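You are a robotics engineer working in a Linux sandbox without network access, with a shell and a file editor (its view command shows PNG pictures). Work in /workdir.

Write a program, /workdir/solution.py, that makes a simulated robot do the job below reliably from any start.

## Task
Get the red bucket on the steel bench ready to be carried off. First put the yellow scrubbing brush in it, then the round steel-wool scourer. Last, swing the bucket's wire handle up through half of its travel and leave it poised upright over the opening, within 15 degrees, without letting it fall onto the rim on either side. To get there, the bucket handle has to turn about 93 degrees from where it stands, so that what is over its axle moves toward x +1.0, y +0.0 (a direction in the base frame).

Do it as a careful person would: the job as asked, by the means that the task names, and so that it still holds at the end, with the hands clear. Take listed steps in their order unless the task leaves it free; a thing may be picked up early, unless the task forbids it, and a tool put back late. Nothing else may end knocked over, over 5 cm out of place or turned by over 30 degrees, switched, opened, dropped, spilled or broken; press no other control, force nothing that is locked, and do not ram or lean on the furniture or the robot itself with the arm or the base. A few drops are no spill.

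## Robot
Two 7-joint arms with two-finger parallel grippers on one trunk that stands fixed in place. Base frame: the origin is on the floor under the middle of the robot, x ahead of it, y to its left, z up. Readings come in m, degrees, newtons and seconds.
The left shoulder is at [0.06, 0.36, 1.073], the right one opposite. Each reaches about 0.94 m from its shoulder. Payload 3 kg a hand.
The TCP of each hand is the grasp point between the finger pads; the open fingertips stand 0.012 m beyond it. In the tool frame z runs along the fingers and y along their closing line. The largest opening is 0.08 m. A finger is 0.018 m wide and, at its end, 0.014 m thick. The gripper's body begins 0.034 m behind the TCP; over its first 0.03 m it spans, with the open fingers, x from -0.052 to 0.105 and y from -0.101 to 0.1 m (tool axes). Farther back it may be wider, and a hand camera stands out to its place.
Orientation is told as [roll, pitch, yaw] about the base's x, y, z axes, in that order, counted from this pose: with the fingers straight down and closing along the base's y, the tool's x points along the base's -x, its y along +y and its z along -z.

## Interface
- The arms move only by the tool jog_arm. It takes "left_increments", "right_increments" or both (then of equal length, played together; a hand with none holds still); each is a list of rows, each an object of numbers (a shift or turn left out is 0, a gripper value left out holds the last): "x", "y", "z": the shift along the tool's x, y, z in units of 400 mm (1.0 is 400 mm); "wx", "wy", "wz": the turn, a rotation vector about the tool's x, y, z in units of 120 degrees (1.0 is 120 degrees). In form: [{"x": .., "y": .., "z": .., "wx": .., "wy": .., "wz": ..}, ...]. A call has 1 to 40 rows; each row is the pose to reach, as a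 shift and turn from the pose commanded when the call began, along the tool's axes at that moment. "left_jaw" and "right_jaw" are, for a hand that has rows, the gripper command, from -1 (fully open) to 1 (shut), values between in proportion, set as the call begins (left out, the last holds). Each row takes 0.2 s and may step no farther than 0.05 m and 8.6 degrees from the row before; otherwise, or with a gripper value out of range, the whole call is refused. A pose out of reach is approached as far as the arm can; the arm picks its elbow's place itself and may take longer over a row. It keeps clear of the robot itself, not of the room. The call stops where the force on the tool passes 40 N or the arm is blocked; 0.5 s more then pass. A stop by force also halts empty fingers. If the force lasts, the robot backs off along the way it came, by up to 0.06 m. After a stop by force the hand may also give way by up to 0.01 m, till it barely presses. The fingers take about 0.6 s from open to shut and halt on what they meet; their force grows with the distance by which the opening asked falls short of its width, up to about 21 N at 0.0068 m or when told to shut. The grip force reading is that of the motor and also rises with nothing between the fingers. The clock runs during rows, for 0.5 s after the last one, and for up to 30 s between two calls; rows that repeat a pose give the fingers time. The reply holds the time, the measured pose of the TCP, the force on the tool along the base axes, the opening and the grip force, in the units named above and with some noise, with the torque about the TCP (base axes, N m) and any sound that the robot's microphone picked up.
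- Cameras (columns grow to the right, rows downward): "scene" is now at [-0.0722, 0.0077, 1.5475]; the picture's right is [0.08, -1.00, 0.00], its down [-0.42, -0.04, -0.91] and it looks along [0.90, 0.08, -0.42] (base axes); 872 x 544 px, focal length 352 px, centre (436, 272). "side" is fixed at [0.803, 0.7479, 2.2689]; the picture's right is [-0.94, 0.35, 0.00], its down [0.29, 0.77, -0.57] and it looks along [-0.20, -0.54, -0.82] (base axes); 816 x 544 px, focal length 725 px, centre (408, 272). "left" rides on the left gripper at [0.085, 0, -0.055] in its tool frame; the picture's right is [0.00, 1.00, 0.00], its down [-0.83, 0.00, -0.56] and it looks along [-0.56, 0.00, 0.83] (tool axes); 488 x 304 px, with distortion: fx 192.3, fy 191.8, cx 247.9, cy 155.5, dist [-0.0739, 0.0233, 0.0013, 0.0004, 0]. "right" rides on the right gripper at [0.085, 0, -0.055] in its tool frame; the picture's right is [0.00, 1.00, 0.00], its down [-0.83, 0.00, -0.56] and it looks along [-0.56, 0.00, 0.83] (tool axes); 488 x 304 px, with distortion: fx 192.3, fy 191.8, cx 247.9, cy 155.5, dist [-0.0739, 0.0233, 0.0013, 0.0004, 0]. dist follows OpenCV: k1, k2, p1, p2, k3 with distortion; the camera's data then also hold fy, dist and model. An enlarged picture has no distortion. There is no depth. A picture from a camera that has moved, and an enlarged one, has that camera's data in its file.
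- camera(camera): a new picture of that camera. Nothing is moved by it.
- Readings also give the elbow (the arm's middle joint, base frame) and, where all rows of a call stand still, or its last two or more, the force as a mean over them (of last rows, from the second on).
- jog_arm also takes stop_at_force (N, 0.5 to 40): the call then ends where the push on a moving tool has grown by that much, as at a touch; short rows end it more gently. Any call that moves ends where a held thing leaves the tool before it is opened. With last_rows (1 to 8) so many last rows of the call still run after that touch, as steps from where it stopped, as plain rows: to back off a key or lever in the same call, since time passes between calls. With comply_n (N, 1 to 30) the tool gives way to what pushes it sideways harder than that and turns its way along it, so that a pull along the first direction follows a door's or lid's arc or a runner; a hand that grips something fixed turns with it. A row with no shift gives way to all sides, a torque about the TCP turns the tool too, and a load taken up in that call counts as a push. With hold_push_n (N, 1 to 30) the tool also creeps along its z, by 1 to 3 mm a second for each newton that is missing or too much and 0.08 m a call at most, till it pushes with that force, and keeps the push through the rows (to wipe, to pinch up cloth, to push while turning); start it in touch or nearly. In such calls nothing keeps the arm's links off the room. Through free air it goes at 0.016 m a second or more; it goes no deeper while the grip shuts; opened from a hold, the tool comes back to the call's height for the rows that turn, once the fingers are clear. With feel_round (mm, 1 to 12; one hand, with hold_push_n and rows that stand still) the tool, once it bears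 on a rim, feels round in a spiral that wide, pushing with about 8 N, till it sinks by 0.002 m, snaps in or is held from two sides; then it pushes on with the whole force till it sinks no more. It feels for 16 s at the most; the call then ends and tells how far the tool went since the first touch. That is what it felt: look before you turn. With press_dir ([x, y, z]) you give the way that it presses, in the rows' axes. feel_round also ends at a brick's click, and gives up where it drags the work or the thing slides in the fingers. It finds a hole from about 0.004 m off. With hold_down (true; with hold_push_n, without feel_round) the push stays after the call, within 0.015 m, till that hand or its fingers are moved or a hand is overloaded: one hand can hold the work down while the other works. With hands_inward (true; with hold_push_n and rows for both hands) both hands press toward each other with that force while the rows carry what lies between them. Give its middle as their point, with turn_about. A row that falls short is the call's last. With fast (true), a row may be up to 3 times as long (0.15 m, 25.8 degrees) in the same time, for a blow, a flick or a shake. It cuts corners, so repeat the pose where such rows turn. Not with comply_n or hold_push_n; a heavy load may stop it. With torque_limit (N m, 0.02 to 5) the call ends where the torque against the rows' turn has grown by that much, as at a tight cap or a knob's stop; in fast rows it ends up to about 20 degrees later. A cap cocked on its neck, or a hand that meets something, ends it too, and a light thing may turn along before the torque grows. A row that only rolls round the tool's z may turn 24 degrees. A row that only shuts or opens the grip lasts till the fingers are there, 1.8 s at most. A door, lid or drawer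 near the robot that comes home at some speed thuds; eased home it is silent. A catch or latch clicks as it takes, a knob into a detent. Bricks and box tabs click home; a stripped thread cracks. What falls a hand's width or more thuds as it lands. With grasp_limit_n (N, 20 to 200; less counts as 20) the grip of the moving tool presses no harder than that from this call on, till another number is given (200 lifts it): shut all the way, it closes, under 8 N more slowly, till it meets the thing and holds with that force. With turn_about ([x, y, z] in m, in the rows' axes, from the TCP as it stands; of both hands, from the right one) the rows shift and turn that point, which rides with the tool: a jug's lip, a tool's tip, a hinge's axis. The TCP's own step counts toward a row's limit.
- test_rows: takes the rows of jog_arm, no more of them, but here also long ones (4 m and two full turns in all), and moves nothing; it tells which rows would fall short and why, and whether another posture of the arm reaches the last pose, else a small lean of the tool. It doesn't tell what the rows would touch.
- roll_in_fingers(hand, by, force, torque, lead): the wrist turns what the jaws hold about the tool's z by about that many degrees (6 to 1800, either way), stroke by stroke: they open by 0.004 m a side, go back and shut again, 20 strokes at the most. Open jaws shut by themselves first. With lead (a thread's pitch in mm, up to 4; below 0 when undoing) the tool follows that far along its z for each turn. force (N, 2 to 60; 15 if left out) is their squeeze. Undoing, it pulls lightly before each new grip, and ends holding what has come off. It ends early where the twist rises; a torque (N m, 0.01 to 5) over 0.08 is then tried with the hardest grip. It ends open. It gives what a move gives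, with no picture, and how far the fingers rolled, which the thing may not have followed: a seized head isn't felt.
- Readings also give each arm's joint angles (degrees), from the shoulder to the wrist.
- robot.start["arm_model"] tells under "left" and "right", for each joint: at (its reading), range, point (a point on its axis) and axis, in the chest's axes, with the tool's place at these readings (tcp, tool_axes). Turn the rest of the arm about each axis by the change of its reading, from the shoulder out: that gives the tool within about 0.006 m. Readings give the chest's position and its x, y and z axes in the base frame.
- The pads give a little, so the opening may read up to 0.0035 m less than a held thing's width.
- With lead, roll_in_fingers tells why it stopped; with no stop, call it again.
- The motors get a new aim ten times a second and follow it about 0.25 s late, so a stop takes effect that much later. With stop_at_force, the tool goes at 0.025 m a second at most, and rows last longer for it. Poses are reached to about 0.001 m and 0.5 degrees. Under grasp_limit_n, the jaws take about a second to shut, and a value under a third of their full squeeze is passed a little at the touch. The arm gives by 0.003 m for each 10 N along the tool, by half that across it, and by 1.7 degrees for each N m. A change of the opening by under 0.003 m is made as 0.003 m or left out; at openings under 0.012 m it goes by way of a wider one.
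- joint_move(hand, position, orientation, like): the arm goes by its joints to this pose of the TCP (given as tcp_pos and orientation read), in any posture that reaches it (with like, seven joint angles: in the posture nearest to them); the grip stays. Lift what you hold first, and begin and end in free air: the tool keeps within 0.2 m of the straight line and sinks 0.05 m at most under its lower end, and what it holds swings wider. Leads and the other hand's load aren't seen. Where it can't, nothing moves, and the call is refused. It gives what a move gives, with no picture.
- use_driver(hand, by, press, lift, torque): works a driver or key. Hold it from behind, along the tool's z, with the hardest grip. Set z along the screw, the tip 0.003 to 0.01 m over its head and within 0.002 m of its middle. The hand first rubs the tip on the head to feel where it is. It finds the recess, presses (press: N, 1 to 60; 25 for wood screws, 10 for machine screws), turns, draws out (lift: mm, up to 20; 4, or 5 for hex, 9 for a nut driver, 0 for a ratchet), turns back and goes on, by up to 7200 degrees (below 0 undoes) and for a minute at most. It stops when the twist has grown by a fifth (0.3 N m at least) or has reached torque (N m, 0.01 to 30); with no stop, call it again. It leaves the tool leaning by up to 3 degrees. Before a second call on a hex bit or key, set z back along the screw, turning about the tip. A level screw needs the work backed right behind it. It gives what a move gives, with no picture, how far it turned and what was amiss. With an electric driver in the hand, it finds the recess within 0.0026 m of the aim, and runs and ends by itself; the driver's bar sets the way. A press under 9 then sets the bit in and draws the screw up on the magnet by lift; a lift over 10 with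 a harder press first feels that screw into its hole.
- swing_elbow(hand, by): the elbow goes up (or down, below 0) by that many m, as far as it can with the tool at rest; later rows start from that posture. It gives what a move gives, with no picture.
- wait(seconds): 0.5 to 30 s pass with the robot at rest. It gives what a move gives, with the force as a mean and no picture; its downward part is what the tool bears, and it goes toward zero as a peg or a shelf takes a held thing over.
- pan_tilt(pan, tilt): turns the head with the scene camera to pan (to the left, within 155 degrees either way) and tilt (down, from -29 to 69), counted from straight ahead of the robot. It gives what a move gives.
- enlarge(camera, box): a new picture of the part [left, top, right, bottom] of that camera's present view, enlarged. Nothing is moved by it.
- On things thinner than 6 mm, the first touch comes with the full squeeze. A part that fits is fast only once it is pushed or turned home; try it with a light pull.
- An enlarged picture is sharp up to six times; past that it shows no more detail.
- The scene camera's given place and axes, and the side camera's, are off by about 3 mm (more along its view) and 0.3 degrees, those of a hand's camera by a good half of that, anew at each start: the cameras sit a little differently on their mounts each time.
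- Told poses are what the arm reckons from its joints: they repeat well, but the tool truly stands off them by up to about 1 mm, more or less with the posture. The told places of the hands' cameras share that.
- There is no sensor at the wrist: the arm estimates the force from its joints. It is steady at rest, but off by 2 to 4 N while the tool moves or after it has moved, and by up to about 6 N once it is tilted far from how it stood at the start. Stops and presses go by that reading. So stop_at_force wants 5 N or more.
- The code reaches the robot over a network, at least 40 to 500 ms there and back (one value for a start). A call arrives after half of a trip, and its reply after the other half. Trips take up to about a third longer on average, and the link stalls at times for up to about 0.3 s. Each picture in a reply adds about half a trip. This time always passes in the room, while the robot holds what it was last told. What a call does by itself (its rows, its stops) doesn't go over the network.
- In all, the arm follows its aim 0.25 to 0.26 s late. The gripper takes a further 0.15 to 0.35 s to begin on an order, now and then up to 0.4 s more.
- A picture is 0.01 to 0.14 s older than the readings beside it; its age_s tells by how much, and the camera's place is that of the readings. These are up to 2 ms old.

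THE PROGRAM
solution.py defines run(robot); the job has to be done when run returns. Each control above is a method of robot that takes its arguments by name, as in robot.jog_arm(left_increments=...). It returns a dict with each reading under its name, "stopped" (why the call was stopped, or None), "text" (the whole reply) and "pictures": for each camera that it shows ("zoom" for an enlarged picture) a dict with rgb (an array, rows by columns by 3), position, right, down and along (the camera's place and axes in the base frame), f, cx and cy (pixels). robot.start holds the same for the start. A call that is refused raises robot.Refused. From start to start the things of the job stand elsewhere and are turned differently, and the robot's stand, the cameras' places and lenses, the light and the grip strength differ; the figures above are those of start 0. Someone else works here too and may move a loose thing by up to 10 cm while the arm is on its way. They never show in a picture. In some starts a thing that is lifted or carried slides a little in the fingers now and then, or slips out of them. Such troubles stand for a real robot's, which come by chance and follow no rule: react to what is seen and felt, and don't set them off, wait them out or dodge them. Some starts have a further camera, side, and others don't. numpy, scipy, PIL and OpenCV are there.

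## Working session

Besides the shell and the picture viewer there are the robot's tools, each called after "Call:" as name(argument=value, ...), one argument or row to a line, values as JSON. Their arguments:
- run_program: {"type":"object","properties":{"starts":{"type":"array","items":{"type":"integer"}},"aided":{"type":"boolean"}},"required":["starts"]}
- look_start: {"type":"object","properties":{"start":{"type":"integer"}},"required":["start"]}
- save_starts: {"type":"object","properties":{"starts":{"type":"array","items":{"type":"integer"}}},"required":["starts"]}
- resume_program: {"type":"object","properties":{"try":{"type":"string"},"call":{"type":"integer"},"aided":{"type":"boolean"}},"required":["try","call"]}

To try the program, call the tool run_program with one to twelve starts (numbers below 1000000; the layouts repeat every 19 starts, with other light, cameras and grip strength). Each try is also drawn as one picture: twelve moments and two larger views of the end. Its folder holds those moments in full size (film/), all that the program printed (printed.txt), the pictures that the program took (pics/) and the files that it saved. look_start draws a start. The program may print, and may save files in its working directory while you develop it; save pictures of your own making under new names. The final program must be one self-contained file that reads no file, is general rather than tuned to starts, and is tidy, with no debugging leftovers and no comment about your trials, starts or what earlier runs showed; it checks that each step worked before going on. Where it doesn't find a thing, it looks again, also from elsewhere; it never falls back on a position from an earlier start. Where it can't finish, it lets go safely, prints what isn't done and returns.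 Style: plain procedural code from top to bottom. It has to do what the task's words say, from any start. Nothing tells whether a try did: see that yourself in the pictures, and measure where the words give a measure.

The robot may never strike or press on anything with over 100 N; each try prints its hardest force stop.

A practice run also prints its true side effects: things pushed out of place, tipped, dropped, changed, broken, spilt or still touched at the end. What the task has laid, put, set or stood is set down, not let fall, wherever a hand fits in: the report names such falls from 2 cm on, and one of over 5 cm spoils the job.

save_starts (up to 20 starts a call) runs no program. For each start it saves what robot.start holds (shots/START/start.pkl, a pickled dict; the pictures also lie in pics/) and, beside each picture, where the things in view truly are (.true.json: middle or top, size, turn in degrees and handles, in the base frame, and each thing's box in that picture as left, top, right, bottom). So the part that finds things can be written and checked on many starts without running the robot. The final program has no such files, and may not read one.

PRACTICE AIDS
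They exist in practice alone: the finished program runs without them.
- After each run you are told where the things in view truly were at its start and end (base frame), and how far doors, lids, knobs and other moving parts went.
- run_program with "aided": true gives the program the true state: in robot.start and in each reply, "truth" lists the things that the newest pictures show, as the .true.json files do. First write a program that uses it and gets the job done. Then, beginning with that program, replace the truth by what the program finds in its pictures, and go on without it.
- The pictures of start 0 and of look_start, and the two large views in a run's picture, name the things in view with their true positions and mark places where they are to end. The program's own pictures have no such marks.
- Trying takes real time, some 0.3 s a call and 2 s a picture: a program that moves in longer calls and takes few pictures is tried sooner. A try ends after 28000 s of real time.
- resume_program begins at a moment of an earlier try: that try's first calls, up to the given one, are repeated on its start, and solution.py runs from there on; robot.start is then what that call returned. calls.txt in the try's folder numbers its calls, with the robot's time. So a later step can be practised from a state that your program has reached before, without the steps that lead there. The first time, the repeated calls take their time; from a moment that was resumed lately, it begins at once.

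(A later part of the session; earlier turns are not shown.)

```bash
cd /workdir; ls; ls runs; cat dev/build.sh; wc -l dev/p*.py; cat dev/p1_head.py dev/p2_plan.py dev/p3_move.py
```

```text
dev
pics
runs
shots
solution.py
start0
viz
002_start0
003_start0
004_start0
005_start0
006_start1
006_start10
006_start3
006_start6
006_start7
006_start8
007_start2
007_start4
008_start11
008_start12
008_start13
008_start4
008_start5
008_start9
#!/bin/sh
# build.sh [final]: joins the parts into solution.py; without "final" the logging wrapper is appended
cd /workdir/dev
cat p1_head.py p2_plan.py p3_move.py p4_see.py p5_find.py p6_job.py > ../solution.py
[ "$1" = final ] || cat z_log.py >> ../solution.py
python -m py_compile ../solution.py && python -m pyflakes ../solution.py 2>/dev/null
rm -rf ../__pycache__
  179 dev/p1_head.py
  225 dev/p2_plan.py
  100 dev/p3_move.py
  138 dev/p4_see.py
  170 dev/p5_find.py
  302 dev/p6_job.py
    8 dev/pv.py
 1122 total
"""Put the brush and then the scourer into the bucket, and stand the bucket's handle upright."""
import warnings

import cv2
import numpy as np
from scipy.ndimage import map_coordinates
from scipy.optimize import least_squares
from scipy.spatial.transform import Rotation as Rot

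BRUSH, SCOURER = "the brush", "the scourer"

# Sizes of the things, in metres and radians. Heights count from the bench top.
RIM_HEIGHT = 0.265
RIM_RADIUS = 0.138
FLOOR_HEIGHT = 0.004
PIVOT_HEIGHT = 0.245
BAIL_RADIUS = 0.146
GRIP_RADIUS = 0.0105
BRUSH_RESTS = ((0.0, 0.042), (1.85, 0.026), (-1.85, 0.026))  # its roll, and the height of its middle
SCOURER_RADIUS = 0.036
SCOURER_HEIGHT = 0.035
CLUTTER_HEIGHT = 0.1

# The robot. The hand camera's place and its right, down and along are in the tool frame.
JAW_SPAN = 0.08
FINGER_BALLS = 6
REACH = 0.93
CAMERA_PLACE = np.array([0.085, 0.0, -0.055])
CAMERA_AXES = np.array([[0.0, 1.0, 0.0], [-0.83, 0.0, -0.56], [-0.56, 0.0, 0.83]])
PARKED = np.radians([-20.0, -25, 0, 105, 0, 90, -20])

SWING_OPENING = 0.07
STANDOFF = 0.06
TRAVEL_HEIGHT = 0.27
UPRIGHT_WITHIN = np.radians(7)
NO_LOAD = np.zeros((0, 4))
UP = np.array([0.0, 0.0, 1.0])
FINGERS_DOWN = np.diag([-1.0, 1.0, -1.0])


# ---------------------------------------------------------------- geometry

def unit(v):
    v = np.asarray(v, float)
    return v / np.linalg.norm(v, axis=-1, keepdims=True)


def level(angle):
    """The level unit vector that points at this angle from x."""
    return np.stack([np.cos(angle), np.sin(angle), 0 * angle], -1)


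def turn(axis, angle):
    """Rotation matrices about one unit axis, by an angle or an array of angles."""
    x, y, z = axis
    cross = np.array([[0, -z, y], [z, 0, -x], [-y, x, 0]])
    angle = np.asarray(angle, float)[..., None, None]
    return np.eye(3) + np.sin(angle) * cross + (1 - np.cos(angle)) * (cross @ cross)


def attitude(heading, ahead, aside, yaw=0.0):
    """Tool axes: fingers down and turned by yaw, then leaning ahead and aside of the heading.

    With no yaw, the fingers close squarely on a level bar that lies along the heading.
    """
    return (turn(UP, heading) @ turn((1, 0, 0), aside) @ turn((0, -1, 0), ahead)
            @ turn(UP, yaw) @ FINGERS_DOWN)


def ball_line(a, b, radius_a, radius_b, count):
    """Balls (x, y, z, radius) along a line."""
    return np.c_[np.linspace(a, b, count), np.linspace(radius_a, radius_b, count)]


def placed(balls, position, axes):
    return np.c_[balls[:, :3] @ axes.T + position, balls[:, 3]]


# ---------------------------------------------------------------- the arms

def hand_balls(opening):
    """The gripper, its camera and its fingers as balls in the tool frame; the pads come last."""
    balls = [[x * (1.0 if abs(y) > 0.06 else 1.6), y, z, 0.011] for x in (-0.011, 0.011)
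             for y in np.linspace(-0.092, 0.092, 11) for z in (-0.045, -0.063, -0.081, -0.099)]
    balls += [[0, y, -0.122, 0.024] for y in np.linspace(-0.085, 0.085, 8)]
    balls += [[0, y, -0.145, 0.024] for y in (-0.08, -0.055, 0.055, 0.08)]
    balls += [[0.084, 0, -0.055, 0.024], [0.06, 0, -0.075, 0.012], [0.04, 0, -0.09, 0.012]]
    balls += [[-0.041, y, z, 0.013] for y in (-0.01, 0.01) for z in (-0.055, -0.075)]
    for out, z, radius in ((0.014, -0.022, 0.012), (0.009, -0.008, 0.01), (0.007, 0.004, 0.008)):
        balls += [[0, side * (opening / 2 + out), z, radius] for side in (-1, 1)]
    return np.array(balls)


def arm_of(start, hand):
    """Joint axes and link balls of one arm in the base frame, at the model's own posture."""
    model = start["arm_model"][hand]
    chest, axes = np.array(start["chest position"]), np.array(start["chest axes"])
    point, axis = np.array(model["point"]) @ axes + chest, unit(np.array(model["axis"]) @ axes)
    tcp = np.array(model["tcp"]) @ axes + chest
    tool = Rot.from_matrix((np.array(model["tool_axes"]) @ axes).T).as_matrix()
    side = 1.0 if hand == "right" else -1.0
    elbow, wrist = point[3], point[4]
    fore, inner, back = side * axis[4], side * axis[5], -tool[:, 2]
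    links = [
        (2, ball_line(point[0], point[2], 0.085, 0.07, 6)),
        (3, ball_line(elbow - 0.045 * axis[3], elbow + 0.045 * axis[3], 0.07, 0.07, 3)),
        (3, ball_line(wrist - 0.39 * fore, wrist - 0.22 * fore, 0.064, 0.059, 7)),
        (4, ball_line(wrist - 0.2 * fore + 0.01 * inner, wrist + 0.065 * inner, 0.056, 0.05, 10)),
        (4, ball_line(wrist - 0.16 * fore + 0.06 * inner, wrist + 0.085 * inner, 0.04, 0.05, 8)),
        (5, ball_line(wrist - 0.008 * inner, wrist + 0.04 * inner, 0.051, 0.052, 4)),
        (5, ball_line(wrist, tcp + 0.207 * back, 0.05, 0.048, 5)),
        (5, ball_line(tcp + 0.14 * back, tcp + 0.25 * back, 0.046, 0.05, 6)),
    ]
    return {"hand": hand, "side": side, "at": np.radians(model["at"]), "limits": np.radians(model["range"]),
            "point": point, "axis": axis, "tcp": tcp, "tool": tool, "links": links}


def chain(arm, q):
    """For each joint and posture, the turn and shift of its link from the model's own posture."""
    axes, shift = np.eye(3)[None], np.zeros(3)
    turns, shifts = [], []
    for j in range(7):
        own = turn(arm["axis"][j], q[:, j] - arm["at"][j])
        shift = shift + (axes @ (arm["point"][j] - own @ arm["point"][j])[..., None])[..., 0]
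        axes = axes @ own
        turns.append(axes)
        shifts.append(shift)
    return np.array(turns), np.array(shifts)


def tool_pose(arm, q):
    turns, shifts = chain(arm, q)
    return turns[6] @ arm["tcp"] + shifts[6], turns[6] @ arm["tool"]


def arm_balls(arm, q, tool_balls):
    """Centres (posture, ball, xyz) and radii of the whole arm; the tool's balls come last."""
    turns, shifts = chain(arm, q)
    parts = arm["links"] + [(6, placed(tool_balls, arm["tcp"], arm["tool"]))]
    centres = [balls[:, :3] @ turns[j].transpose(0, 2, 1) + shifts[j][:, None] for j, balls in parts]
    return np.concatenate(centres, 1), np.concatenate([balls[:, 3] for _, balls in parts])


def solve(arm, positions, axes, q, steps, swivel=None):
    """The postures that least motion leads to from q, and how far they miss their poses.

    swivel, if given, is how far the elbow's axis is to be tipped out of the level.
    """
    for step in range(steps + 1):
        turns, shifts = chain(arm, q)
        tcp, tool = turns[6] @ arm["tcp"] + shifts[6], turns[6] @ arm["tool"]
        miss = np.c_[positions - tcp, 0.3 * Rot.from_matrix(axes @ tool.transpose(0, 2, 1)).as_rotvec()]
        if step == steps:
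            return q, np.linalg.norm(miss, axis=1)
        spins = np.einsum("jnab,jb->nja", turns, arm["axis"])
        points = np.einsum("jnab,jb->nja", turns, arm["point"]) + shifts.transpose(1, 0, 2)
        effect = np.concatenate([np.cross(spins, tcp[:, None] - points), 0.3 * spins], 2)
        if swivel is not None:
            tipping = np.cross(spins, spins[:, 3:4])[:, :, 2:] * (np.arange(7) < 3)[:, None]
            effect = np.concatenate([effect, 0.2 * arm["side"] * tipping], 2)
            miss = np.c_[miss, 0.2 * (swivel - arm["side"] * spins[:, 3, 2])]
        square = effect.transpose(0, 2, 1) @ effect + 2e-5 * np.eye(effect.shape[2])
        change = (effect @ np.linalg.solve(square, miss[..., None]))[..., 0]
        q = q + change * np.minimum(1, 0.5 / (np.abs(change).max(1, keepdims=True) + 1e-9))
        q[:, 3] = np.maximum(q[:, 3], np.radians(31))


def postures_for(arm, positions, axes, swivel):
    """Elbow-up postures for these poses."""
    reach = positions - arm["point"][0]
    q = np.tile(np.radians([0.0, 30, 0, 85, 0, 70, 0]), (len(positions), 1))
    q[:, 0] = arm["side"] * np.arctan2(reach[:, 1], reach[:, 0])
    rest = tool_pose(arm, q)[1].transpose(0, 2, 1) @ axes
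    q[:, 6] = arm["side"] * np.arctan2(rest[:, 1, 0] - rest[:, 0, 1], rest[:, 0, 0] + rest[:, 1, 1])
    q = solve(arm, positions, axes, q, 9, swivel)[0]
    middle = arm["limits"].mean(1)
    return (q - middle + np.pi) % (2 * np.pi) - np.pi + middle


# ---------------------------------------------------------------- planning

def bail_direction(bucket, angle):
    """From the pivot toward the grip; the angle counts from upright toward the handle's resting side."""
    angle = np.asarray(angle, float)[..., None]
    return np.sin(angle) * level(bucket["facing"]) + np.cos(angle) * UP


def grip_point(bucket, angle):
    return bucket["foot"] + PIVOT_HEIGHT * UP + BAIL_RADIUS * bail_direction(bucket, angle)


def gaps(centres, radii, bucket, with_bail):
    """The distance of each ball from the bench top, and from the bucket."""
    offset = centres - bucket["foot"]
    out, z = np.hypot(offset[..., 0], offset[..., 1]), offset[..., 2]
    wall_z = np.clip(z, 0, RIM_HEIGHT - 0.007)
    wall = np.hypot(out - 0.102 - 0.108 * wall_z, z - wall_z) - 0.002
    lip = np.hypot(out - RIM_RADIUS + 0.005, z - RIM_HEIGHT + 0.006) - 0.007
    nearest = np.minimum(wall, lip)
    if with_bail:
        offset = offset - PIVOT_HEIGHT * UP
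        across = offset @ bail_direction(bucket, bucket["bail"] + np.pi / 2)
        within = np.sqrt(np.maximum((offset ** 2).sum(-1) - across ** 2, 0))
        nearest = np.minimum(nearest, np.hypot(within - BAIL_RADIUS, across) - GRIP_RADIUS)
    return z - radii, nearest - radii


def faults(arm, q, tool_balls, bucket, margin, with_bail=True):
    """By how much each posture comes too near the bucket, the bench or a joint's end.

    The fingers, which have to go close to things, get less margin than the rest.
    """
    centres, radii = arm_balls(arm, q, tool_balls)
    bench, pail = gaps(centres, radii, bucket, with_bail)
    links = len(radii) - len(tool_balls)
    margins = np.full(len(radii), margin)
    margins[-FINGER_BALLS:] = 0.004
    room = np.minimum(q - arm["limits"][:, 0], arm["limits"][:, 1] - q).min(1)
    return (np.maximum(margins - pail, 0).max(1)
            + np.maximum(0.7 * margins - bench, 0).max(1)
            + np.maximum(0.8 * CLUTTER_HEIGHT - bench[:, :links].min(1), 0)
            + 0.05 * np.maximum(np.radians(6) - room, 0)
            + 0.05 * np.maximum(np.radians(40) - q[:, 3], 0))


def follow(arm, positions, axes, q, order):
    """Postures along tracks (track, pose, ...) walked in this order from q, and the worst misses."""
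    postures, worst = np.zeros(positions.shape[:2] + (7,)), 0
    for k in order:
        q, miss = solve(arm, positions[:, k], axes[:, k], q, 2)
        postures[:, k], worst = q, np.maximum(worst, miss)
    return postures, np.maximum(worst - 0.001, 0)


def search(price, low, high):
    """The values between low and high with the lowest price, by sampling and narrowing in."""
    random = np.random.default_rng(0)
    low, high = np.array(low, float), np.array(high, float)
    values = random.uniform(low, high, (1200, len(low)))
    prices = price(values)
    for spread in np.geomspace(0.2, 0.006, 26):
        keep = np.argsort(prices)[:20]
        varied = np.repeat(values[keep], 8, 0)
        varied += (random.random(varied.shape) < 0.4) * random.normal(0, spread, varied.shape) * (high - low)
        varied = np.clip(varied, low, high)
        values, prices = np.vstack([values[keep], varied]), np.r_[prices[keep], price(varied)]
    return values[[np.argmin(prices)]]


def best_track(arm, shape, low, high, tool_balls, bucket, margin, with_bail=True):
    """The cheapest clear track of a family.

    shape(values) gives the positions, axes and price of one track for each row of values.
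    The elbow's swivel is searched along with them.
    """
    def judge(values):
        positions, axes, price = shape(values[:, :-1])
        count, length = positions.shape[:2]
        q = postures_for(arm, positions[:, -1], axes[:, -1], values[:, -1])
        q, miss = follow(arm, positions, axes, q, range(length - 1, -1, -1))
        fault = faults(arm, q.reshape(-1, 7), tool_balls, bucket, margin, with_bail).reshape(count, length)
        fault = fault.max(1) + miss + 0.2 * fault.mean(1)
        wrist_twist = np.abs(q[:, -1, 6]) + np.abs(q[:, -1, 4])
        return price + 0.02 * values[:, -1] ** 2 + 0.002 * wrist_twist + 20 * fault, fault, positions, axes, q

    best = search(lambda values: judge(values)[0], list(low) + [-0.6], list(high) + [0.6])
    track = dict(zip(("price", "fault", "positions", "axes", "q"), (x[0] for x in judge(best))))
    return dict(track, arm=arm)


def heading_to(arm, point):
    return np.arctan2(*(point - arm["point"][0])[1::-1])


def hang_of(balls, axes):
    """How far the lowest of these tool balls hangs below the TCP, for each attitude."""
    return (balls[:, 3] - axes[..., 2, :] @ balls[:, :3].T).max(-1)


def out_of_sight(positions, axes, targets, bucket):
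    """How badly the hand's camera, at each of these poses, would fail to show its target."""
    camera = positions + axes @ CAMERA_PLACE
    right, down, along = (unit(targets - camera)[:, None] @ axes @ CAMERA_AXES.T)[:, 0].T
    sight_line = np.linspace(camera, targets, 24)[:-3]
    return (np.maximum(np.abs(np.arctan2(down, along) + 0.15) - 0.25, 0) + np.maximum(np.abs(right) - 0.5, 0)
            + 10 * np.maximum(0.025 - gaps(sight_line, 0, bucket, False)[1].min(0), 0))


def plan_look(arm, target, bucket, axes_now):
    """A pose from which the hand's camera looks down on a target, with little turning of the hand."""
    heading, tool_balls = heading_to(arm, target), hand_balls(JAW_SPAN)

    def shape(values):
        yaw, ahead, aside, along, across, height = values.T
        axes = attitude(heading, ahead, aside, yaw)
        camera = target + along[:, None] * level(heading) + across[:, None] * level(heading + np.pi / 2)
        camera[:, 2] = bucket["foot"][2] + height
        positions = camera - axes @ CAMERA_PLACE
        lowest = positions[:, 2] - bucket["foot"][2] - hang_of(tool_balls, axes)
        price = (out_of_sight(positions, axes, target, bucket) + np.hypot(along, across) + 0.1 * height
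                 + 5 * np.maximum(RIM_HEIGHT + 0.06 - lowest, 0) + 0.02 * Rot.from_matrix(axes_now.T @ axes).magnitude())
        return positions[:, None], axes[:, None], price

    low, high = [-np.pi, -0.5, -0.5, -0.2, -0.15, 0.42], [np.pi, 0.9, 0.5, 0.03, 0.15, 0.62]
    return best_track(arm, shape, low, high, tool_balls, bucket, 0.03)


def plan_grasp(arm, grasp, bucket, blocked):
    """A track from above the bucket's height down to a grasp; its last three poses run straight.

    Attitudes in which the hand was blocked before are avoided.
    """
    heading = heading_to(arm, grasp["point"])
    tool_balls = hand_balls(grasp["opening"])
    upper = np.r_[np.linspace(1, 0, 7), 0, 0]
    straight = np.r_[np.ones(7), 0.5, 0]

    def shape(values):
        yaw, ahead, aside, slant, slide, top_along, top_across, top_ahead, top_aside = values.T[..., None]
        if grasp["bar"] is not None:
            yaw = grasp["bar"] + np.pi * (yaw < 0)
        final = attitude(yaw, ahead, aside)[:, 0]
        lean = attitude(heading, top_ahead * upper, top_aside * upper) @ attitude(heading, 0, 0).T
        axes = lean @ final[:, None]
        point = grasp["point"] + slide * level(yaw[:, 0])
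        near = point + STANDOFF * unit((1 - slant) * UP - slant * final[:, :, 2])
        load, sizes = (grasp["balls"][:, :3] - point[:, None]) @ final, grasp["balls"][:, 3]
        load_hang = (sizes - (load @ axes[:, 0, 2, :, None])[..., 0]).max(1)
        top = point + top_along * level(heading) + top_across * level(heading + np.pi / 2)
        top[:, 2] = bucket["foot"][2] + RIM_HEIGHT + 0.03 + np.maximum(hang_of(tool_balls, axes[:, 0]), load_hang)
        positions = (point[:, None] + straight[:, None] * (near - point)[:, None]
                     + upper[:, None] * (top - near)[:, None])
        price = (0.1 * ahead ** 2 + 0.25 * aside ** 2 + 0.003 * (1 - slant) + 5 * np.abs(slide)
                 + 0.02 * (top_ahead ** 2 + top_aside ** 2) + 0.5 * (top_along ** 2 + top_across ** 2))[:, 0]
        body_height = point[:, 2] - bucket["foot"][2] - hang_of(tool_balls[:-FINGER_BALLS], final)
        price += 0.5 * np.maximum(CLUTTER_HEIGHT - body_height, 0)
        price += 0.3 * out_of_sight(top, axes[:, 0], point, bucket)
        for other in blocked:
            price += 0.3 * np.maximum(0.9 - Rot.from_matrix(other.T @ final).magnitude(), 0)
        carried = load[:, None] @ axes.transpose(0, 1, 3, 2) + positions[:, :, None]
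        load_gap = gaps(carried, sizes, bucket, True)[1].min(2)
        return positions, axes, price + 10 * np.maximum(0.015 - load_gap[:, :-3], 0).max(1)

    low = [-np.pi, -0.8, -0.55, 0, -0.007, -0.22, -0.15, -0.3, -0.4]
    high = [np.pi, 0.8, 0.55, 1, 0.007, 0.05, 0.15, 0.6, 0.4]
    return best_track(arm, shape, low, high, tool_balls, bucket, 0.013)


def plan_lowering(arm, load, bucket, ridge):
    """A track from over the rim to as deep in the bucket as the arm and its load have room.

    ridge holds points of what already lies there that the load should not come to balance on.
    """
    heading = heading_to(arm, bucket["foot"])
    tool_balls = np.vstack([load, hand_balls(0.06)])
    part = np.linspace(0, 1, 10)

    def shape(values):
        along, across, height, ahead, aside, yaw, top_along, top_across, top_ahead, bend = values.T[..., None]
        eased = part + bend * part * (1 - part)
        axes = attitude(heading, top_ahead + (ahead - top_ahead) * eased, aside, yaw)
        top = RIM_HEIGHT + 0.03 + hang_of(tool_balls, axes[:, :1])
        positions = (bucket["foot"] + (top + (height - top) * part)[..., None] * UP
                     + (top_along + (along - top_along) * part)[..., None] * level(heading)
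                     + (top_across + (across - top_across) * part)[..., None] * level(heading + np.pi / 2))
        ends = load[:, :3] @ axes[:, -1].transpose(0, 2, 1) + positions[:, -1:] - bucket["foot"]
        outside = np.maximum(np.hypot(ends[..., 0], ends[..., 1]) + load[:, 3] - 0.1, 0).max(1)
        price = ends[..., 2].mean(1) + 2 * outside + 0.02 * (ahead ** 2 + aside ** 2 + top_ahead ** 2)[:, 0]
        if len(ridge):
            beside = np.linalg.norm((ends.mean(1) + bucket["foot"])[:, None, :2] - ridge[:, :2], axis=2).min(1)
            price += 3 * np.maximum(0.03 - beside, 0)
        return positions, axes, price

    low = [-0.08, -0.06, 0.03, -0.3, -0.45, -np.pi, -0.14, -0.05, -0.1, -0.8]
    high = [0.06, 0.06, 0.3, 0.8, 0.45, np.pi, 0.03, 0.05, 1.1, 0.8]
    return best_track(arm, shape, low, high, tool_balls, bucket, 0.012)


def plan_swing(arm, bucket):
    """A track that brings a finger under the grip and carries the grip up to upright on its pad.

    Its first three poses come up to the grip, its last two draw the fingers off it.
    """
    part = np.r_[0, 0, np.linspace(0, 1, 13), 1, 1]
    angle = bucket["bail"] * (1 - part)
    back = np.r_[0.11, 0.05, np.interp(np.abs(angle[2:-2]), np.radians([45, 65]), [0, 0.003]), 0.002, 0.05]
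    slack = SWING_OPENING / 2 - GRIP_RADIUS - np.r_[0.006, 0.006, 0.006, np.zeros(12), 0.015, 0.025]
    travel = bail_direction(bucket, angle - np.sign(bucket["bail"]) * np.pi / 2)

    def shape(values):
        flip, first, last, first_skew, last_skew = values.T[..., None]
        side = np.where(flip < 0, -1, 1)
        off_radial = first + (last - first) * part ** 2
        skew = first_skew + (last_skew - first_skew) * part
        axes = attitude(bucket["facing"] + side * np.pi / 2, skew, side * (angle + off_radial))
        lifting = axes[..., 1] * np.sign((axes[..., 1] * travel).sum(-1, keepdims=True))
        positions = grip_point(bucket, angle) - back[:, None] * axes[..., 2] + slack[:, None] * lifting
        price = 0.2 * (first + 0.45) ** 2 + 0.05 * last ** 2 + 0.1 * first_skew ** 2 + 0.03 * last_skew ** 2
        return positions, axes, price[:, 0]

    low, high = [-1, -0.7, 0.0, -0.3, -0.45], [1, 0.8, 0.85, 0.3, 0.45]
    return best_track(arm, shape, low, high, hand_balls(SWING_OPENING), bucket, 0.012, with_bail=False)


# ---------------------------------------------------------------- moving

def pose_of(job, hand):
    angles = job["reading"][hand + "_orientation"]
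    return np.array(job["reading"][hand + "_tcp_pos"]), Rot.from_euler("xyz", angles, True).as_matrix() @ FINGERS_DOWN


def posture_of(job, hand):
    return np.radians(job["reading"][hand + "_joint angles"])


def opening_of(job, hand):
    return job["reading"][hand + "_width"]


def set_jaws(job, hand, opening, rows=3):
    jaw = float(np.clip(1 - 2 * opening / JAW_SPAN, -1, 1))
    job["reading"] = job["robot"].jog_arm(**{hand + "_increments": [{}] * rows, hand + "_jaw": jaw})


def glide(job, hand, positions, axes, step=0.025, guard=None):
    """Move the tool through these poses. Tells whether it got to the last one."""
    poses = []
    here, facing = pose_of(job, hand)
    for position, attitude_there in zip(positions, axes):
        spin = Rot.from_matrix(facing.T @ attitude_there).as_rotvec()
        count = int(max(np.linalg.norm(position - here), 0.2 * np.linalg.norm(spin)) / step) + 1
        for part in np.arange(1, count + 1) / count:
            poses.append((here + part * (position - here), facing @ Rot.from_rotvec(part * spin).as_matrix()))
        here, facing = position, attitude_there
    options = {"stop_at_force": guard} if guard else {}
    for first in range(0, len(poses), 40):
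        here, facing = pose_of(job, hand)
        rows = []
        for position, attitude_there in poses[first:first + 40]:
            shift = (position - here) @ facing / 0.4
            spin = Rot.from_matrix(facing.T @ attitude_there).as_rotvec(degrees=True) / 120
            rows.append(dict(zip(("x", "y", "z", "wx", "wy", "wz"), np.r_[shift, spin].tolist())))
        job["reading"] = job["robot"].jog_arm(**{hand + "_increments": rows}, **options)
        if job["reading"]["stopped"]:
            return False
    return np.linalg.norm(pose_of(job, hand)[0] - positions[-1]) < 0.008


def hop(job, arm, q, splits=2):
    """Move by the joints, in shorter moves where a long one is refused. Tells whether the arm got there."""
    position, axes = (x[0] for x in tool_pose(arm, q[None]))
    with warnings.catch_warnings():
        warnings.simplefilter("ignore")
        angles = Rot.from_matrix(axes @ FINGERS_DOWN).as_euler("xyz", degrees=True)
    try:
        job["reading"] = job["robot"].joint_move(hand=arm["hand"], position=position.tolist(),
                                                 orientation=angles.tolist(), like=np.degrees(q).tolist())
    except job["robot"].Refused:
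        half_way = (posture_of(job, arm["hand"]) + q) / 2
        return splits > 0 and hop(job, arm, half_way, splits - 1) and hop(job, arm, q, splits - 1)
    return not job["reading"]["stopped"] and np.linalg.norm(pose_of(job, arm["hand"])[0] - position) < 0.015


def travel(job, arm, goal, load=NO_LOAD):
    """Go to a posture through free air, by way of a higher one where the direct way is too low."""
    start, bucket = posture_of(job, arm["hand"]), job["bucket"]
    tool_balls = np.vstack([load, hand_balls(JAW_SPAN)])
    part = np.linspace(0, 1, 12)[:, None]

    def price(bends):
        via = ((start + goal) / 2 + bends)[:, None]
        q = np.concatenate([start + part * (via - start), via + part * (goal - via)], 1)
        centres, radii = arm_balls(arm, q.reshape(-1, 7), tool_balls)
        bench, pail = (gap.reshape(q.shape[:2] + (-1,)) for gap in gaps(centres, radii, bucket, True))
        lowest, nearest = bench[..., -len(tool_balls):].min(2), pail.min(2)
        too_low = np.minimum(lowest[:, [0, -1]].min(1) - 0.01, TRAVEL_HEIGHT) - lowest.min(1)
        too_near = np.minimum(nearest[:, [0, -1]].min(1) - 0.002, 0.03) - nearest.min(1)
        beyond = np.maximum(arm["limits"][:, 0] + 0.05 - via, via - arm["limits"][:, 1] + 0.05).max((1, 2))
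        return np.linalg.norm(bends, axis=1) + 100 * np.maximum([too_low, too_near, beyond], 0).sum(0)

    if np.abs(goal - start).max() < 0.05:
        return True
    bend = np.zeros((1, 7))
    if bucket is not None and price(bend)[0] > 0:
        bend = search(price, [-0.5] * 7, [0.5] * 7)
    via = (start + goal) / 2 + bend[0]
    if bend.any() or np.abs(goal - start).max() > 1.5:
        return hop(job, arm, via) and hop(job, arm, goal)
    return hop(job, arm, goal)


def retreat(job, track):
    """Go back along a track to its first pose, from wherever on it the hand is."""
    hand = track["arm"]["hand"]
    nearest = np.argmin(np.linalg.norm(track["positions"] - pose_of(job, hand)[0], axis=1))
    back = np.arange(max(nearest - 1, 0), -1, -1)
    return glide(job, hand, track["positions"][back], track["axes"][back])


def park(job, hands=("left", "right")):
    for hand in hands:
        travel(job, job["arms"][hand], PARKED)
```

```bash
cd /workdir; cat dev/p4_see.py dev/p5_find.py
```

```text
# ---------------------------------------------------------------- pictures

def prepared(picture, cast=None):
    """The picture with its camera's matrices, and its colours freed of the camera's cast."""
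    rgb = cv2.GaussianBlur(picture["rgb"].astype(np.float32), (0, 0), 0.7) + 1
    if cast is None:
        pixels = rgb[::3, ::3].reshape(-1, 3)
        grey = pixels[(pixels.min(1) > 0.8 * pixels.max(1)) & (pixels.max(1) > 60) & (pixels.max(1) < 235)]
        cast = np.median(grey / grey.mean(1, keepdims=True), 0) if len(grey) > 0.1 * len(pixels) else 1
    lens = np.array([[picture["f"], 0, picture["cx"] - 0.5],
                     [0, picture.get("fy") or picture["f"], picture["cy"] - 0.5], [0, 0, 1]])
    dist = picture.get("dist")
    return {"rgb": rgb / cast, "cast": cast, "own": np.zeros(rgb.shape[:2], bool), "lens": lens,
            "dist": np.zeros(5) if dist is None else np.array(dist, float),
            "position": np.array(picture["position"], float),
            "axes": np.array([picture["right"], picture["down"], picture["along"]], float)}


def pixels_of(view, points):
    """Where points show in the picture; those far out of view are put outside it."""
    local = (points - view["position"]) @ view["axes"].T
    x, y = (local[..., k] / np.maximum(local[..., 2], 1e-3) for k in (0, 1))
    k1, k2, p1, p2, k3 = view["dist"]
    square = np.minimum(x * x + y * y, 4.0)
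    radial = 1 + square * (k1 + square * (k2 + square * k3))
    x, y = (x * radial + 2 * p1 * x * y + p2 * (square + 2 * x * x),
            y * radial + p1 * (square + 2 * y * y) + 2 * p2 * x * y)
    return np.clip(np.stack([x, y], -1) * np.diag(view["lens"])[:2] + view["lens"][:2, 2], -5000, 5000)


def rays_of(view, pixels):
    flat = cv2.undistortPoints(np.array(pixels, float).reshape(-1, 1, 2), view["lens"], view["dist"])[:, 0]
    return unit(np.c_[flat, np.ones(len(flat))] @ view["axes"])


def middle_ray(view, blob):
    return rays_of(view, np.argwhere(blob).mean(0)[::-1])[0]


def values_at(view, images, points):
    """Each image's values where these points show; nan outside the picture and on the robot's own fingers."""
    column, row = np.moveaxis(pixels_of(view, points), -1, 0)
    return [map_coordinates(np.where(view["own"], np.nan, image), [row, column], order=1, cval=np.nan)
            for image in images]


def red_mask(view):
    red, green, blue = np.moveaxis(view["rgb"], -1, 0)
    return ((green + blue < 1.15 * red) & (np.abs(green - blue) < 0.17 * (red - np.minimum(green, blue)) + 2)
            & (red > 25))


def yellow_mask(view):
    red, green, blue = np.moveaxis(view["rgb"], -1, 0)
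    return (green - blue > 0.24 * green + 3) & (green - blue > 0.42 * (red - blue)) & (green < 1.06 * red)


def blobs_of(mask, least):
    """The mask's larger patches, the largest first."""
    mask = cv2.morphologyEx(mask.astype(np.uint8), cv2.MORPH_OPEN, np.ones((3, 3), np.uint8))
    joined = cv2.dilate(mask, np.ones((5, 5), np.uint8))
    count, labels = cv2.connectedComponents(joined)
    areas = np.bincount(labels[mask > 0], minlength=count)
    return [(labels == k) & (mask > 0) for k in np.argsort(-areas)[:6] if areas[k] >= least]


def outline_of(view, blob, bulging=False):
    """Rays along a patch's edges, but for those at the picture's border and at the fingers.

    Of a bulging body, edges deep within its hull are left out too: they belong to what is in front of it.
    """
    blob = cv2.morphologyEx(blob.astype(np.uint8), cv2.MORPH_CLOSE, np.ones((3, 3), np.uint8))
    unused = np.pad(view["own"][3:-3, 3:-3], 3, constant_values=True)
    if bulging:
        hull = cv2.fillConvexPoly(np.zeros_like(blob), cv2.convexHull(cv2.findNonZero(blob)), 1)
        unused |= cv2.distanceTransform(hull, cv2.DIST_L2, 3) > 6
    doubled = cv2.resize(blob, None, fx=2, fy=2, interpolation=cv2.INTER_NEAREST)
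    pixels = np.vstack(cv2.findContours(doubled, cv2.RETR_LIST, cv2.CHAIN_APPROX_NONE)[0])[:, 0]
    pixels = pixels[~unused[pixels[:, 1] // 2, pixels[:, 0] // 2]]
    return rays_of(view, pixels[::len(pixels) // 200 + 1] / 2 - 0.25) if len(pixels) > 20 else np.zeros((0, 3))


def outline_misses(view, rays, parts):
    """By how far each ray passes outside (+) or through (-) a body made of convex parts."""
    misses = []
    for points in parts:
        offset = points - view["position"]
        along = unit(offset.mean(0))
        across = unit(np.cross(along, (0.3, 0.9, 0.1)))
        flat = offset @ np.c_[across, np.cross(along, across)] / np.maximum(offset @ along, 1e-3)[:, None]
        corners = offset[cv2.convexHull(flat.astype(np.float32), returnPoints=False)[:, 0]]
        normals = unit(np.cross(corners, np.roll(corners, -1, 0)) + 1e-15)
        normals *= -np.sign(normals @ along)[:, None]
        misses.append((rays @ normals.T * np.linalg.norm(corners, axis=1)).max(1))
    return np.min(misses, 0)


def fit_outlines(sights, parts_of, first, hold, scales):
    """The values at which a body's outline runs along the seen ones, given as (view, rays), and the misfit.

    hold tells how strongly each value is kept at its first guess. Rays that miss by far have no say;
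    the misfit, from 0 to 1, is about their share.
    """
    def residuals(change, scale):
        parts = parts_of(first + change)
        miss = np.concatenate([outline_misses(view, rays, parts) for view, rays in sights]) / scale
        return np.r_[miss / np.sqrt(1 + miss ** 2), hold * change]

    change = np.zeros(len(first))
    for scale in scales:
        fit = least_squares(residuals, change, args=(scale,), x_scale=scale, max_nfev=12, ftol=1e-3)
        change = fit.x
    return first + change, np.mean(fit.fun[:-len(first)] ** 2)


def drawn(view, parts):
    """The pixels that a body made of convex parts covers."""
    mask = np.zeros(view["rgb"].shape[:2], np.uint8)
    for points in parts:
        cv2.fillConvexPoly(mask, cv2.convexHull(np.rint(pixels_of(view, points)).astype(np.int32)), 1)
    return mask > 0


def ring(radius, height, count=48):
    return radius * level(np.arange(count) * 2 * np.pi / count) + height * UP


def globe(radii):
    """Points on an ellipsoid with these half axes."""
    return np.array(radii) * np.vstack([ring(np.cos(rise), np.sin(rise), 12) for rise in np.radians([-70, -35, 0, 35, 70])])


def grid_round(middle, radius, step):
    """Level spots, a step apart, that fill a circle."""
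    x, y = (v.ravel() for v in np.meshgrid(*[np.arange(-radius, radius + step / 2, step)] * 2))
    return middle + np.c_[x, y, np.zeros(x.size)][np.hypot(x, y) <= radius]


# ---------------------------------------------------------------- recognising the things

def bucket_parts(foot):
    lip = np.vstack([ring(RIM_RADIUS + 0.001, RIM_HEIGHT - 0.01), ring(RIM_RADIUS - 0.001, RIM_HEIGHT - 0.001)])
    wall = np.vstack([ring(0.101, 0.002), ring(0.128, RIM_HEIGHT - 0.015)])
    return [foot + lip, foot + wall]


def spot_bucket(view):
    """The foot of the bucket from a picture that shows all of it, or None."""
    fits = []
    for blob in blobs_of(red_mask(view), 800)[:3]:
        rays = outline_of(view, blob, bulging=True)
        if len(rays) > 50:
            distance = view["lens"][0, 0] * np.sqrt(0.085 / blob.sum())
            first = view["position"] + distance * middle_ray(view, blob) - 0.55 * RIM_HEIGHT * UP
            fits.append(fit_outlines([(view, rays)], bucket_parts, first, 0, (0.05, 0.015, 0.004)))
    foot, misfit = min(fits, key=lambda fit: fit[1], default=(None, 1))
    return foot if misfit < 0.35 else None


def fit_bucket(views, near, height_free=False):
    """The foot of the bucket, about where it was, from pictures that may show it only in part, or None."""
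    sights = []
    for view in views:
        expected = drawn(view, bucket_parts(near))
        blobs = [blob for blob in blobs_of(red_mask(view), 800) if expected[blob].mean() > 0.3]
        rays = outline_of(view, np.any(blobs, 0), bulging=True) if blobs else []
        if len(rays) > 50:
            sights.append((view, rays))
    if not sights:
        return None
    hold, scales = np.array([1, 1, 1 if height_free else 1e4]), (0.015, 0.004 * len(sights) ** 0.7)
    fits = [fit_outlines(sights, bucket_parts, first, hold, scales)
            for first in np.vstack([near, near + ring(0.03, 0, 5), near + ring(0.08, 0, 9)])]
    foot, misfit = min(fits, key=lambda fit: fit[1] + 0.15 * (np.linalg.norm(fit[0] - near) > 0.015))
    return foot if misfit < 0.55 else None


def grip_scores(view, foot, facings, bails):
    """How much a white bar shows at the place of the handle's grip, for each facing and angle."""
    middle = grip_point({"foot": foot, "facing": facings}, bails)
    axis = level(facings + np.pi / 2)
    along = middle + np.multiply.outer([-0.056, -0.037, -0.02, 0, 0.02, 0.037, 0.056], axis)
    sideways = GRIP_RADIUS * unit(np.cross(axis, along - view["position"]))
    points = along + np.multiply.outer([-1.6, -0.6, 0.6, 1.6], sideways)
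    white = values_at(view, [np.log(view["rgb"].min(2) + 20)], points)[0]
    steps = np.vstack([white[1, 1:-1] - white[0, 1:-1], white[2, 1:-1] - white[3, 1:-1],
                       white[1:3, 1] - white[1:3, 0], white[1:3, -2] - white[1:3, -1]])
    return np.nan_to_num(np.tanh(steps / 0.2)).mean(0)


def fit_handle(view, foot, facings, bails):
    """The handle's facing and angle, among those given, that the picture bears out, or None."""
    facings, bails = (x.ravel() for x in np.meshgrid(facings, bails))
    scores = grip_scores(view, foot, facings, bails)
    best = np.argmax(scores)
    near = (np.abs(facings - facings[best]) < 0.15) & (np.abs(bails - bails[best]) < 0.15)
    facing, bail = np.average([facings, bails], 1, np.exp((scores - scores[best]) / 0.03) * near)
    return {"facing": facing, "bail": bail, "score": scores[best]} if scores[best] > 0.6 else None


def axes_of(thing):
    return turn(UP, thing["yaw"]) @ turn((1, 0, 0), thing["roll"])


def brush_parts():
    """The brush's yellow body as convex parts round its middle; its pointed nose is toward x."""
    edge = ((-0.079, 0.014), (-0.071, 0.022), (0.036, 0.03), (0.06, 0.023), (0.08, 0.003))
    arch = ((-0.0644, -0.002), (-0.0634, 0.0206), (-0.053, 0.034), (0.035, 0.034), (0.0486, 0.018), (0.0506, -0.002))
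    plate = np.array([(x, side * y, z) for x, y in edge for side in (-1, 1) for z in (-0.0166, -0.006)])
    knots = [(x, 0, z) + globe((0.0114, 0.0134, 0.0105)) for x, z in arch]
    return [plate] + [np.vstack(ends) for ends in zip(knots, knots[1:])]


def fit_brush(view, near, within):
    """The brush as it stands or lies on the level of a place, within that reach of it, or None."""
    parts, hold, fits = brush_parts(), np.array([0, 0, 1e3, 0]), []

    def parts_at(values):
        axes = axes_of({"yaw": values[3] / 0.08, "roll": roll})
        return [points @ axes.T + values[:3] for points in parts]

    for blob in blobs_of(yellow_mask(view), 40):
        ray, rays = middle_ray(view, blob), outline_of(view, blob)
        distance = (near[2] + 0.045 - view["position"][2]) / min(ray[2], -0.05)
        middle = view["position"] + distance * ray
        area = blob.sum() * (distance / view["lens"][0, 0]) ** 2
        if len(rays) < 20 or not 0.002 < area < 0.04 or np.linalg.norm((middle - near)[:2]) > within:
            continue
        for roll, height in BRUSH_RESTS:
            rough = [fit_outlines([(view, rays[::3])], parts_at, np.r_[middle[:2], near[2] + height, 0.08 * yaw],
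                                  hold, [0.012]) for yaw in np.arange(8) * np.pi / 4]
            for first, _ in sorted(rough, key=lambda fit: fit[1])[:3]:
                values, misfit = fit_outlines([(view, rays)], parts_at, first, hold, (0.006, 0.003))
                covered = drawn(view, parts_at(values)) & ~view["own"]
                match = (covered & blob).sum() / (covered | blob).sum() - 0.5 * misfit - 0.03 * abs(roll)
                fits.append({"middle": values[:3], "yaw": values[3] / 0.08, "roll": roll, "match": match})
    return max(fits, key=lambda fit: fit["match"], default=None)


def scourer_scores(view, spots):
    """How much each spot shows a grey patch of the scourer's shape, rougher and darker than what is round it.

    The score is nan where too little of the patch is in view.
    """
    bright = np.log(view["rgb"].max(2) + 8)
    rough = np.log(np.sqrt(np.abs(cv2.cornerMinEigenVal(bright, 5))) + 0.008)
    colour = np.ptp(view["rgb"], axis=2) / (view["rgb"].max(2) + 15)
    radii = np.array([SCOURER_RADIUS, SCOURER_RADIUS, 0.6 * SCOURER_HEIGHT])
    sight = unit((spots - view["position"]) / radii)
    across = unit(np.cross(sight, (0.7, 0.7, 0.01)))
    rim = (ring(1, 0, 16)[:, :2] @ np.stack([across, np.cross(sight, across)], 1)) * radii
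    blur = 3.5 * np.linalg.norm(spots - view["position"], axis=1) / view["lens"][0, 0] / SCOURER_RADIUS
    inner = spots[:, None] + np.multiply.outer([0.55, 0.72, 0.9], rim)
    outer = spots[:, None] + (np.array([1.06, 1.2])[:, None] + blur)[..., None, None] * rim
    bright_in, rough_in, colour_in = values_at(view, [bright, rough, colour], inner)
    bright_out, rough_out, colour_out = values_at(view, [bright, rough, colour], outer)
    spokes = (np.clip(np.sort(rough_in, 0)[:2].mean(0) - rough_out.mean(0), -0.5, 1.5)
              + np.clip(bright_out.mean(0) - bright_in.mean(0), -0.4, 0.3)
              - 2 * np.maximum(colour_in.mean(0) - np.maximum(0.25, 0.7 * colour_out.mean(0)), 0))
    count = np.isfinite(spokes).sum(1)
    return np.where(count >= 6, np.nansum(spokes, 1) / np.maximum(count, 11), np.nan)


def fit_scourer(views, near, within, bucket):
    """The spot on the level of a place, within that reach of it, that most looks like the scourer.

    Each spot is judged by all the pictures in which the bucket does not hide it.
    """
    def scores_of(spots):
        scores = np.array([scourer_scores(view, spots) for view in views])
        for view, row in zip(views, scores):
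            sight_lines = np.linspace(spots, view["position"], 60)
            row[gaps(sight_lines, 0.008, bucket, False)[1].min(0) < 0] = np.nan
        return np.nansum(scores, 0) / np.maximum(np.isfinite(scores).sum(0), 1.2 if len(views) > 1 else 1)

    spots = grid_round(near + SCOURER_HEIGHT / 2 * UP, within, 0.008)
    spots = grid_round(spots[np.argmax(scores_of(spots))], 0.012, 0.001)
    scores = scores_of(spots)
    middle = np.average(spots, 0, np.exp((scores - scores.max()) / 0.03))
    return {"middle": middle, "yaw": 0.0, "roll": 0.0, "match": scores.max() / 1.8}


def recognise(name, views, near, within, bucket):
    """The best match for the brush or the scourer on the level of a place, within that reach of it.

    A match of 1 is perfect, one of 0 is none.
    """
    if name == SCOURER:
        return fit_scourer(views, near, within, bucket)
    fits = [fit for fit in (fit_brush(view, near, within) for view in views) if fit]
    return max(fits, key=lambda fit: fit["match"], default={"match": 0.0})


def grasp_of(name, thing):
    """Where and how to take a thing, and its bulk as balls."""
    if name == SCOURER:
        balls = np.c_[ring(SCOURER_RADIUS - SCOURER_HEIGHT / 2, 0, 6), np.full(6, SCOURER_HEIGHT / 2)]
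        point, bar, opening = (0, 0, 0.005), None, JAW_SPAN
    else:
        balls = np.vstack([ball_line((-0.07, y, z), (0.07, y, z), 0.013, 0.013, 6) for y in (-0.019, 0.019)
                           for z in (-0.029, -0.012)] + [ball_line((-0.05, 0, 0.033), (0.04, 0, 0.033), 0.012, 0.012, 4)])
        point, bar, opening = (-0.004, 0, 0.033), thing["yaw"], 0.052
        if thing["roll"]:  # on its side, it is taken across plate and bristles
            point, opening = (-0.004, 0.014 * np.sign(thing["roll"]), -0.024), 0.064
    return {"point": thing["middle"] + axes_of(thing) @ point, "bar": bar, "opening": opening,
            "balls": placed(balls, thing["middle"], axes_of(thing))}
```

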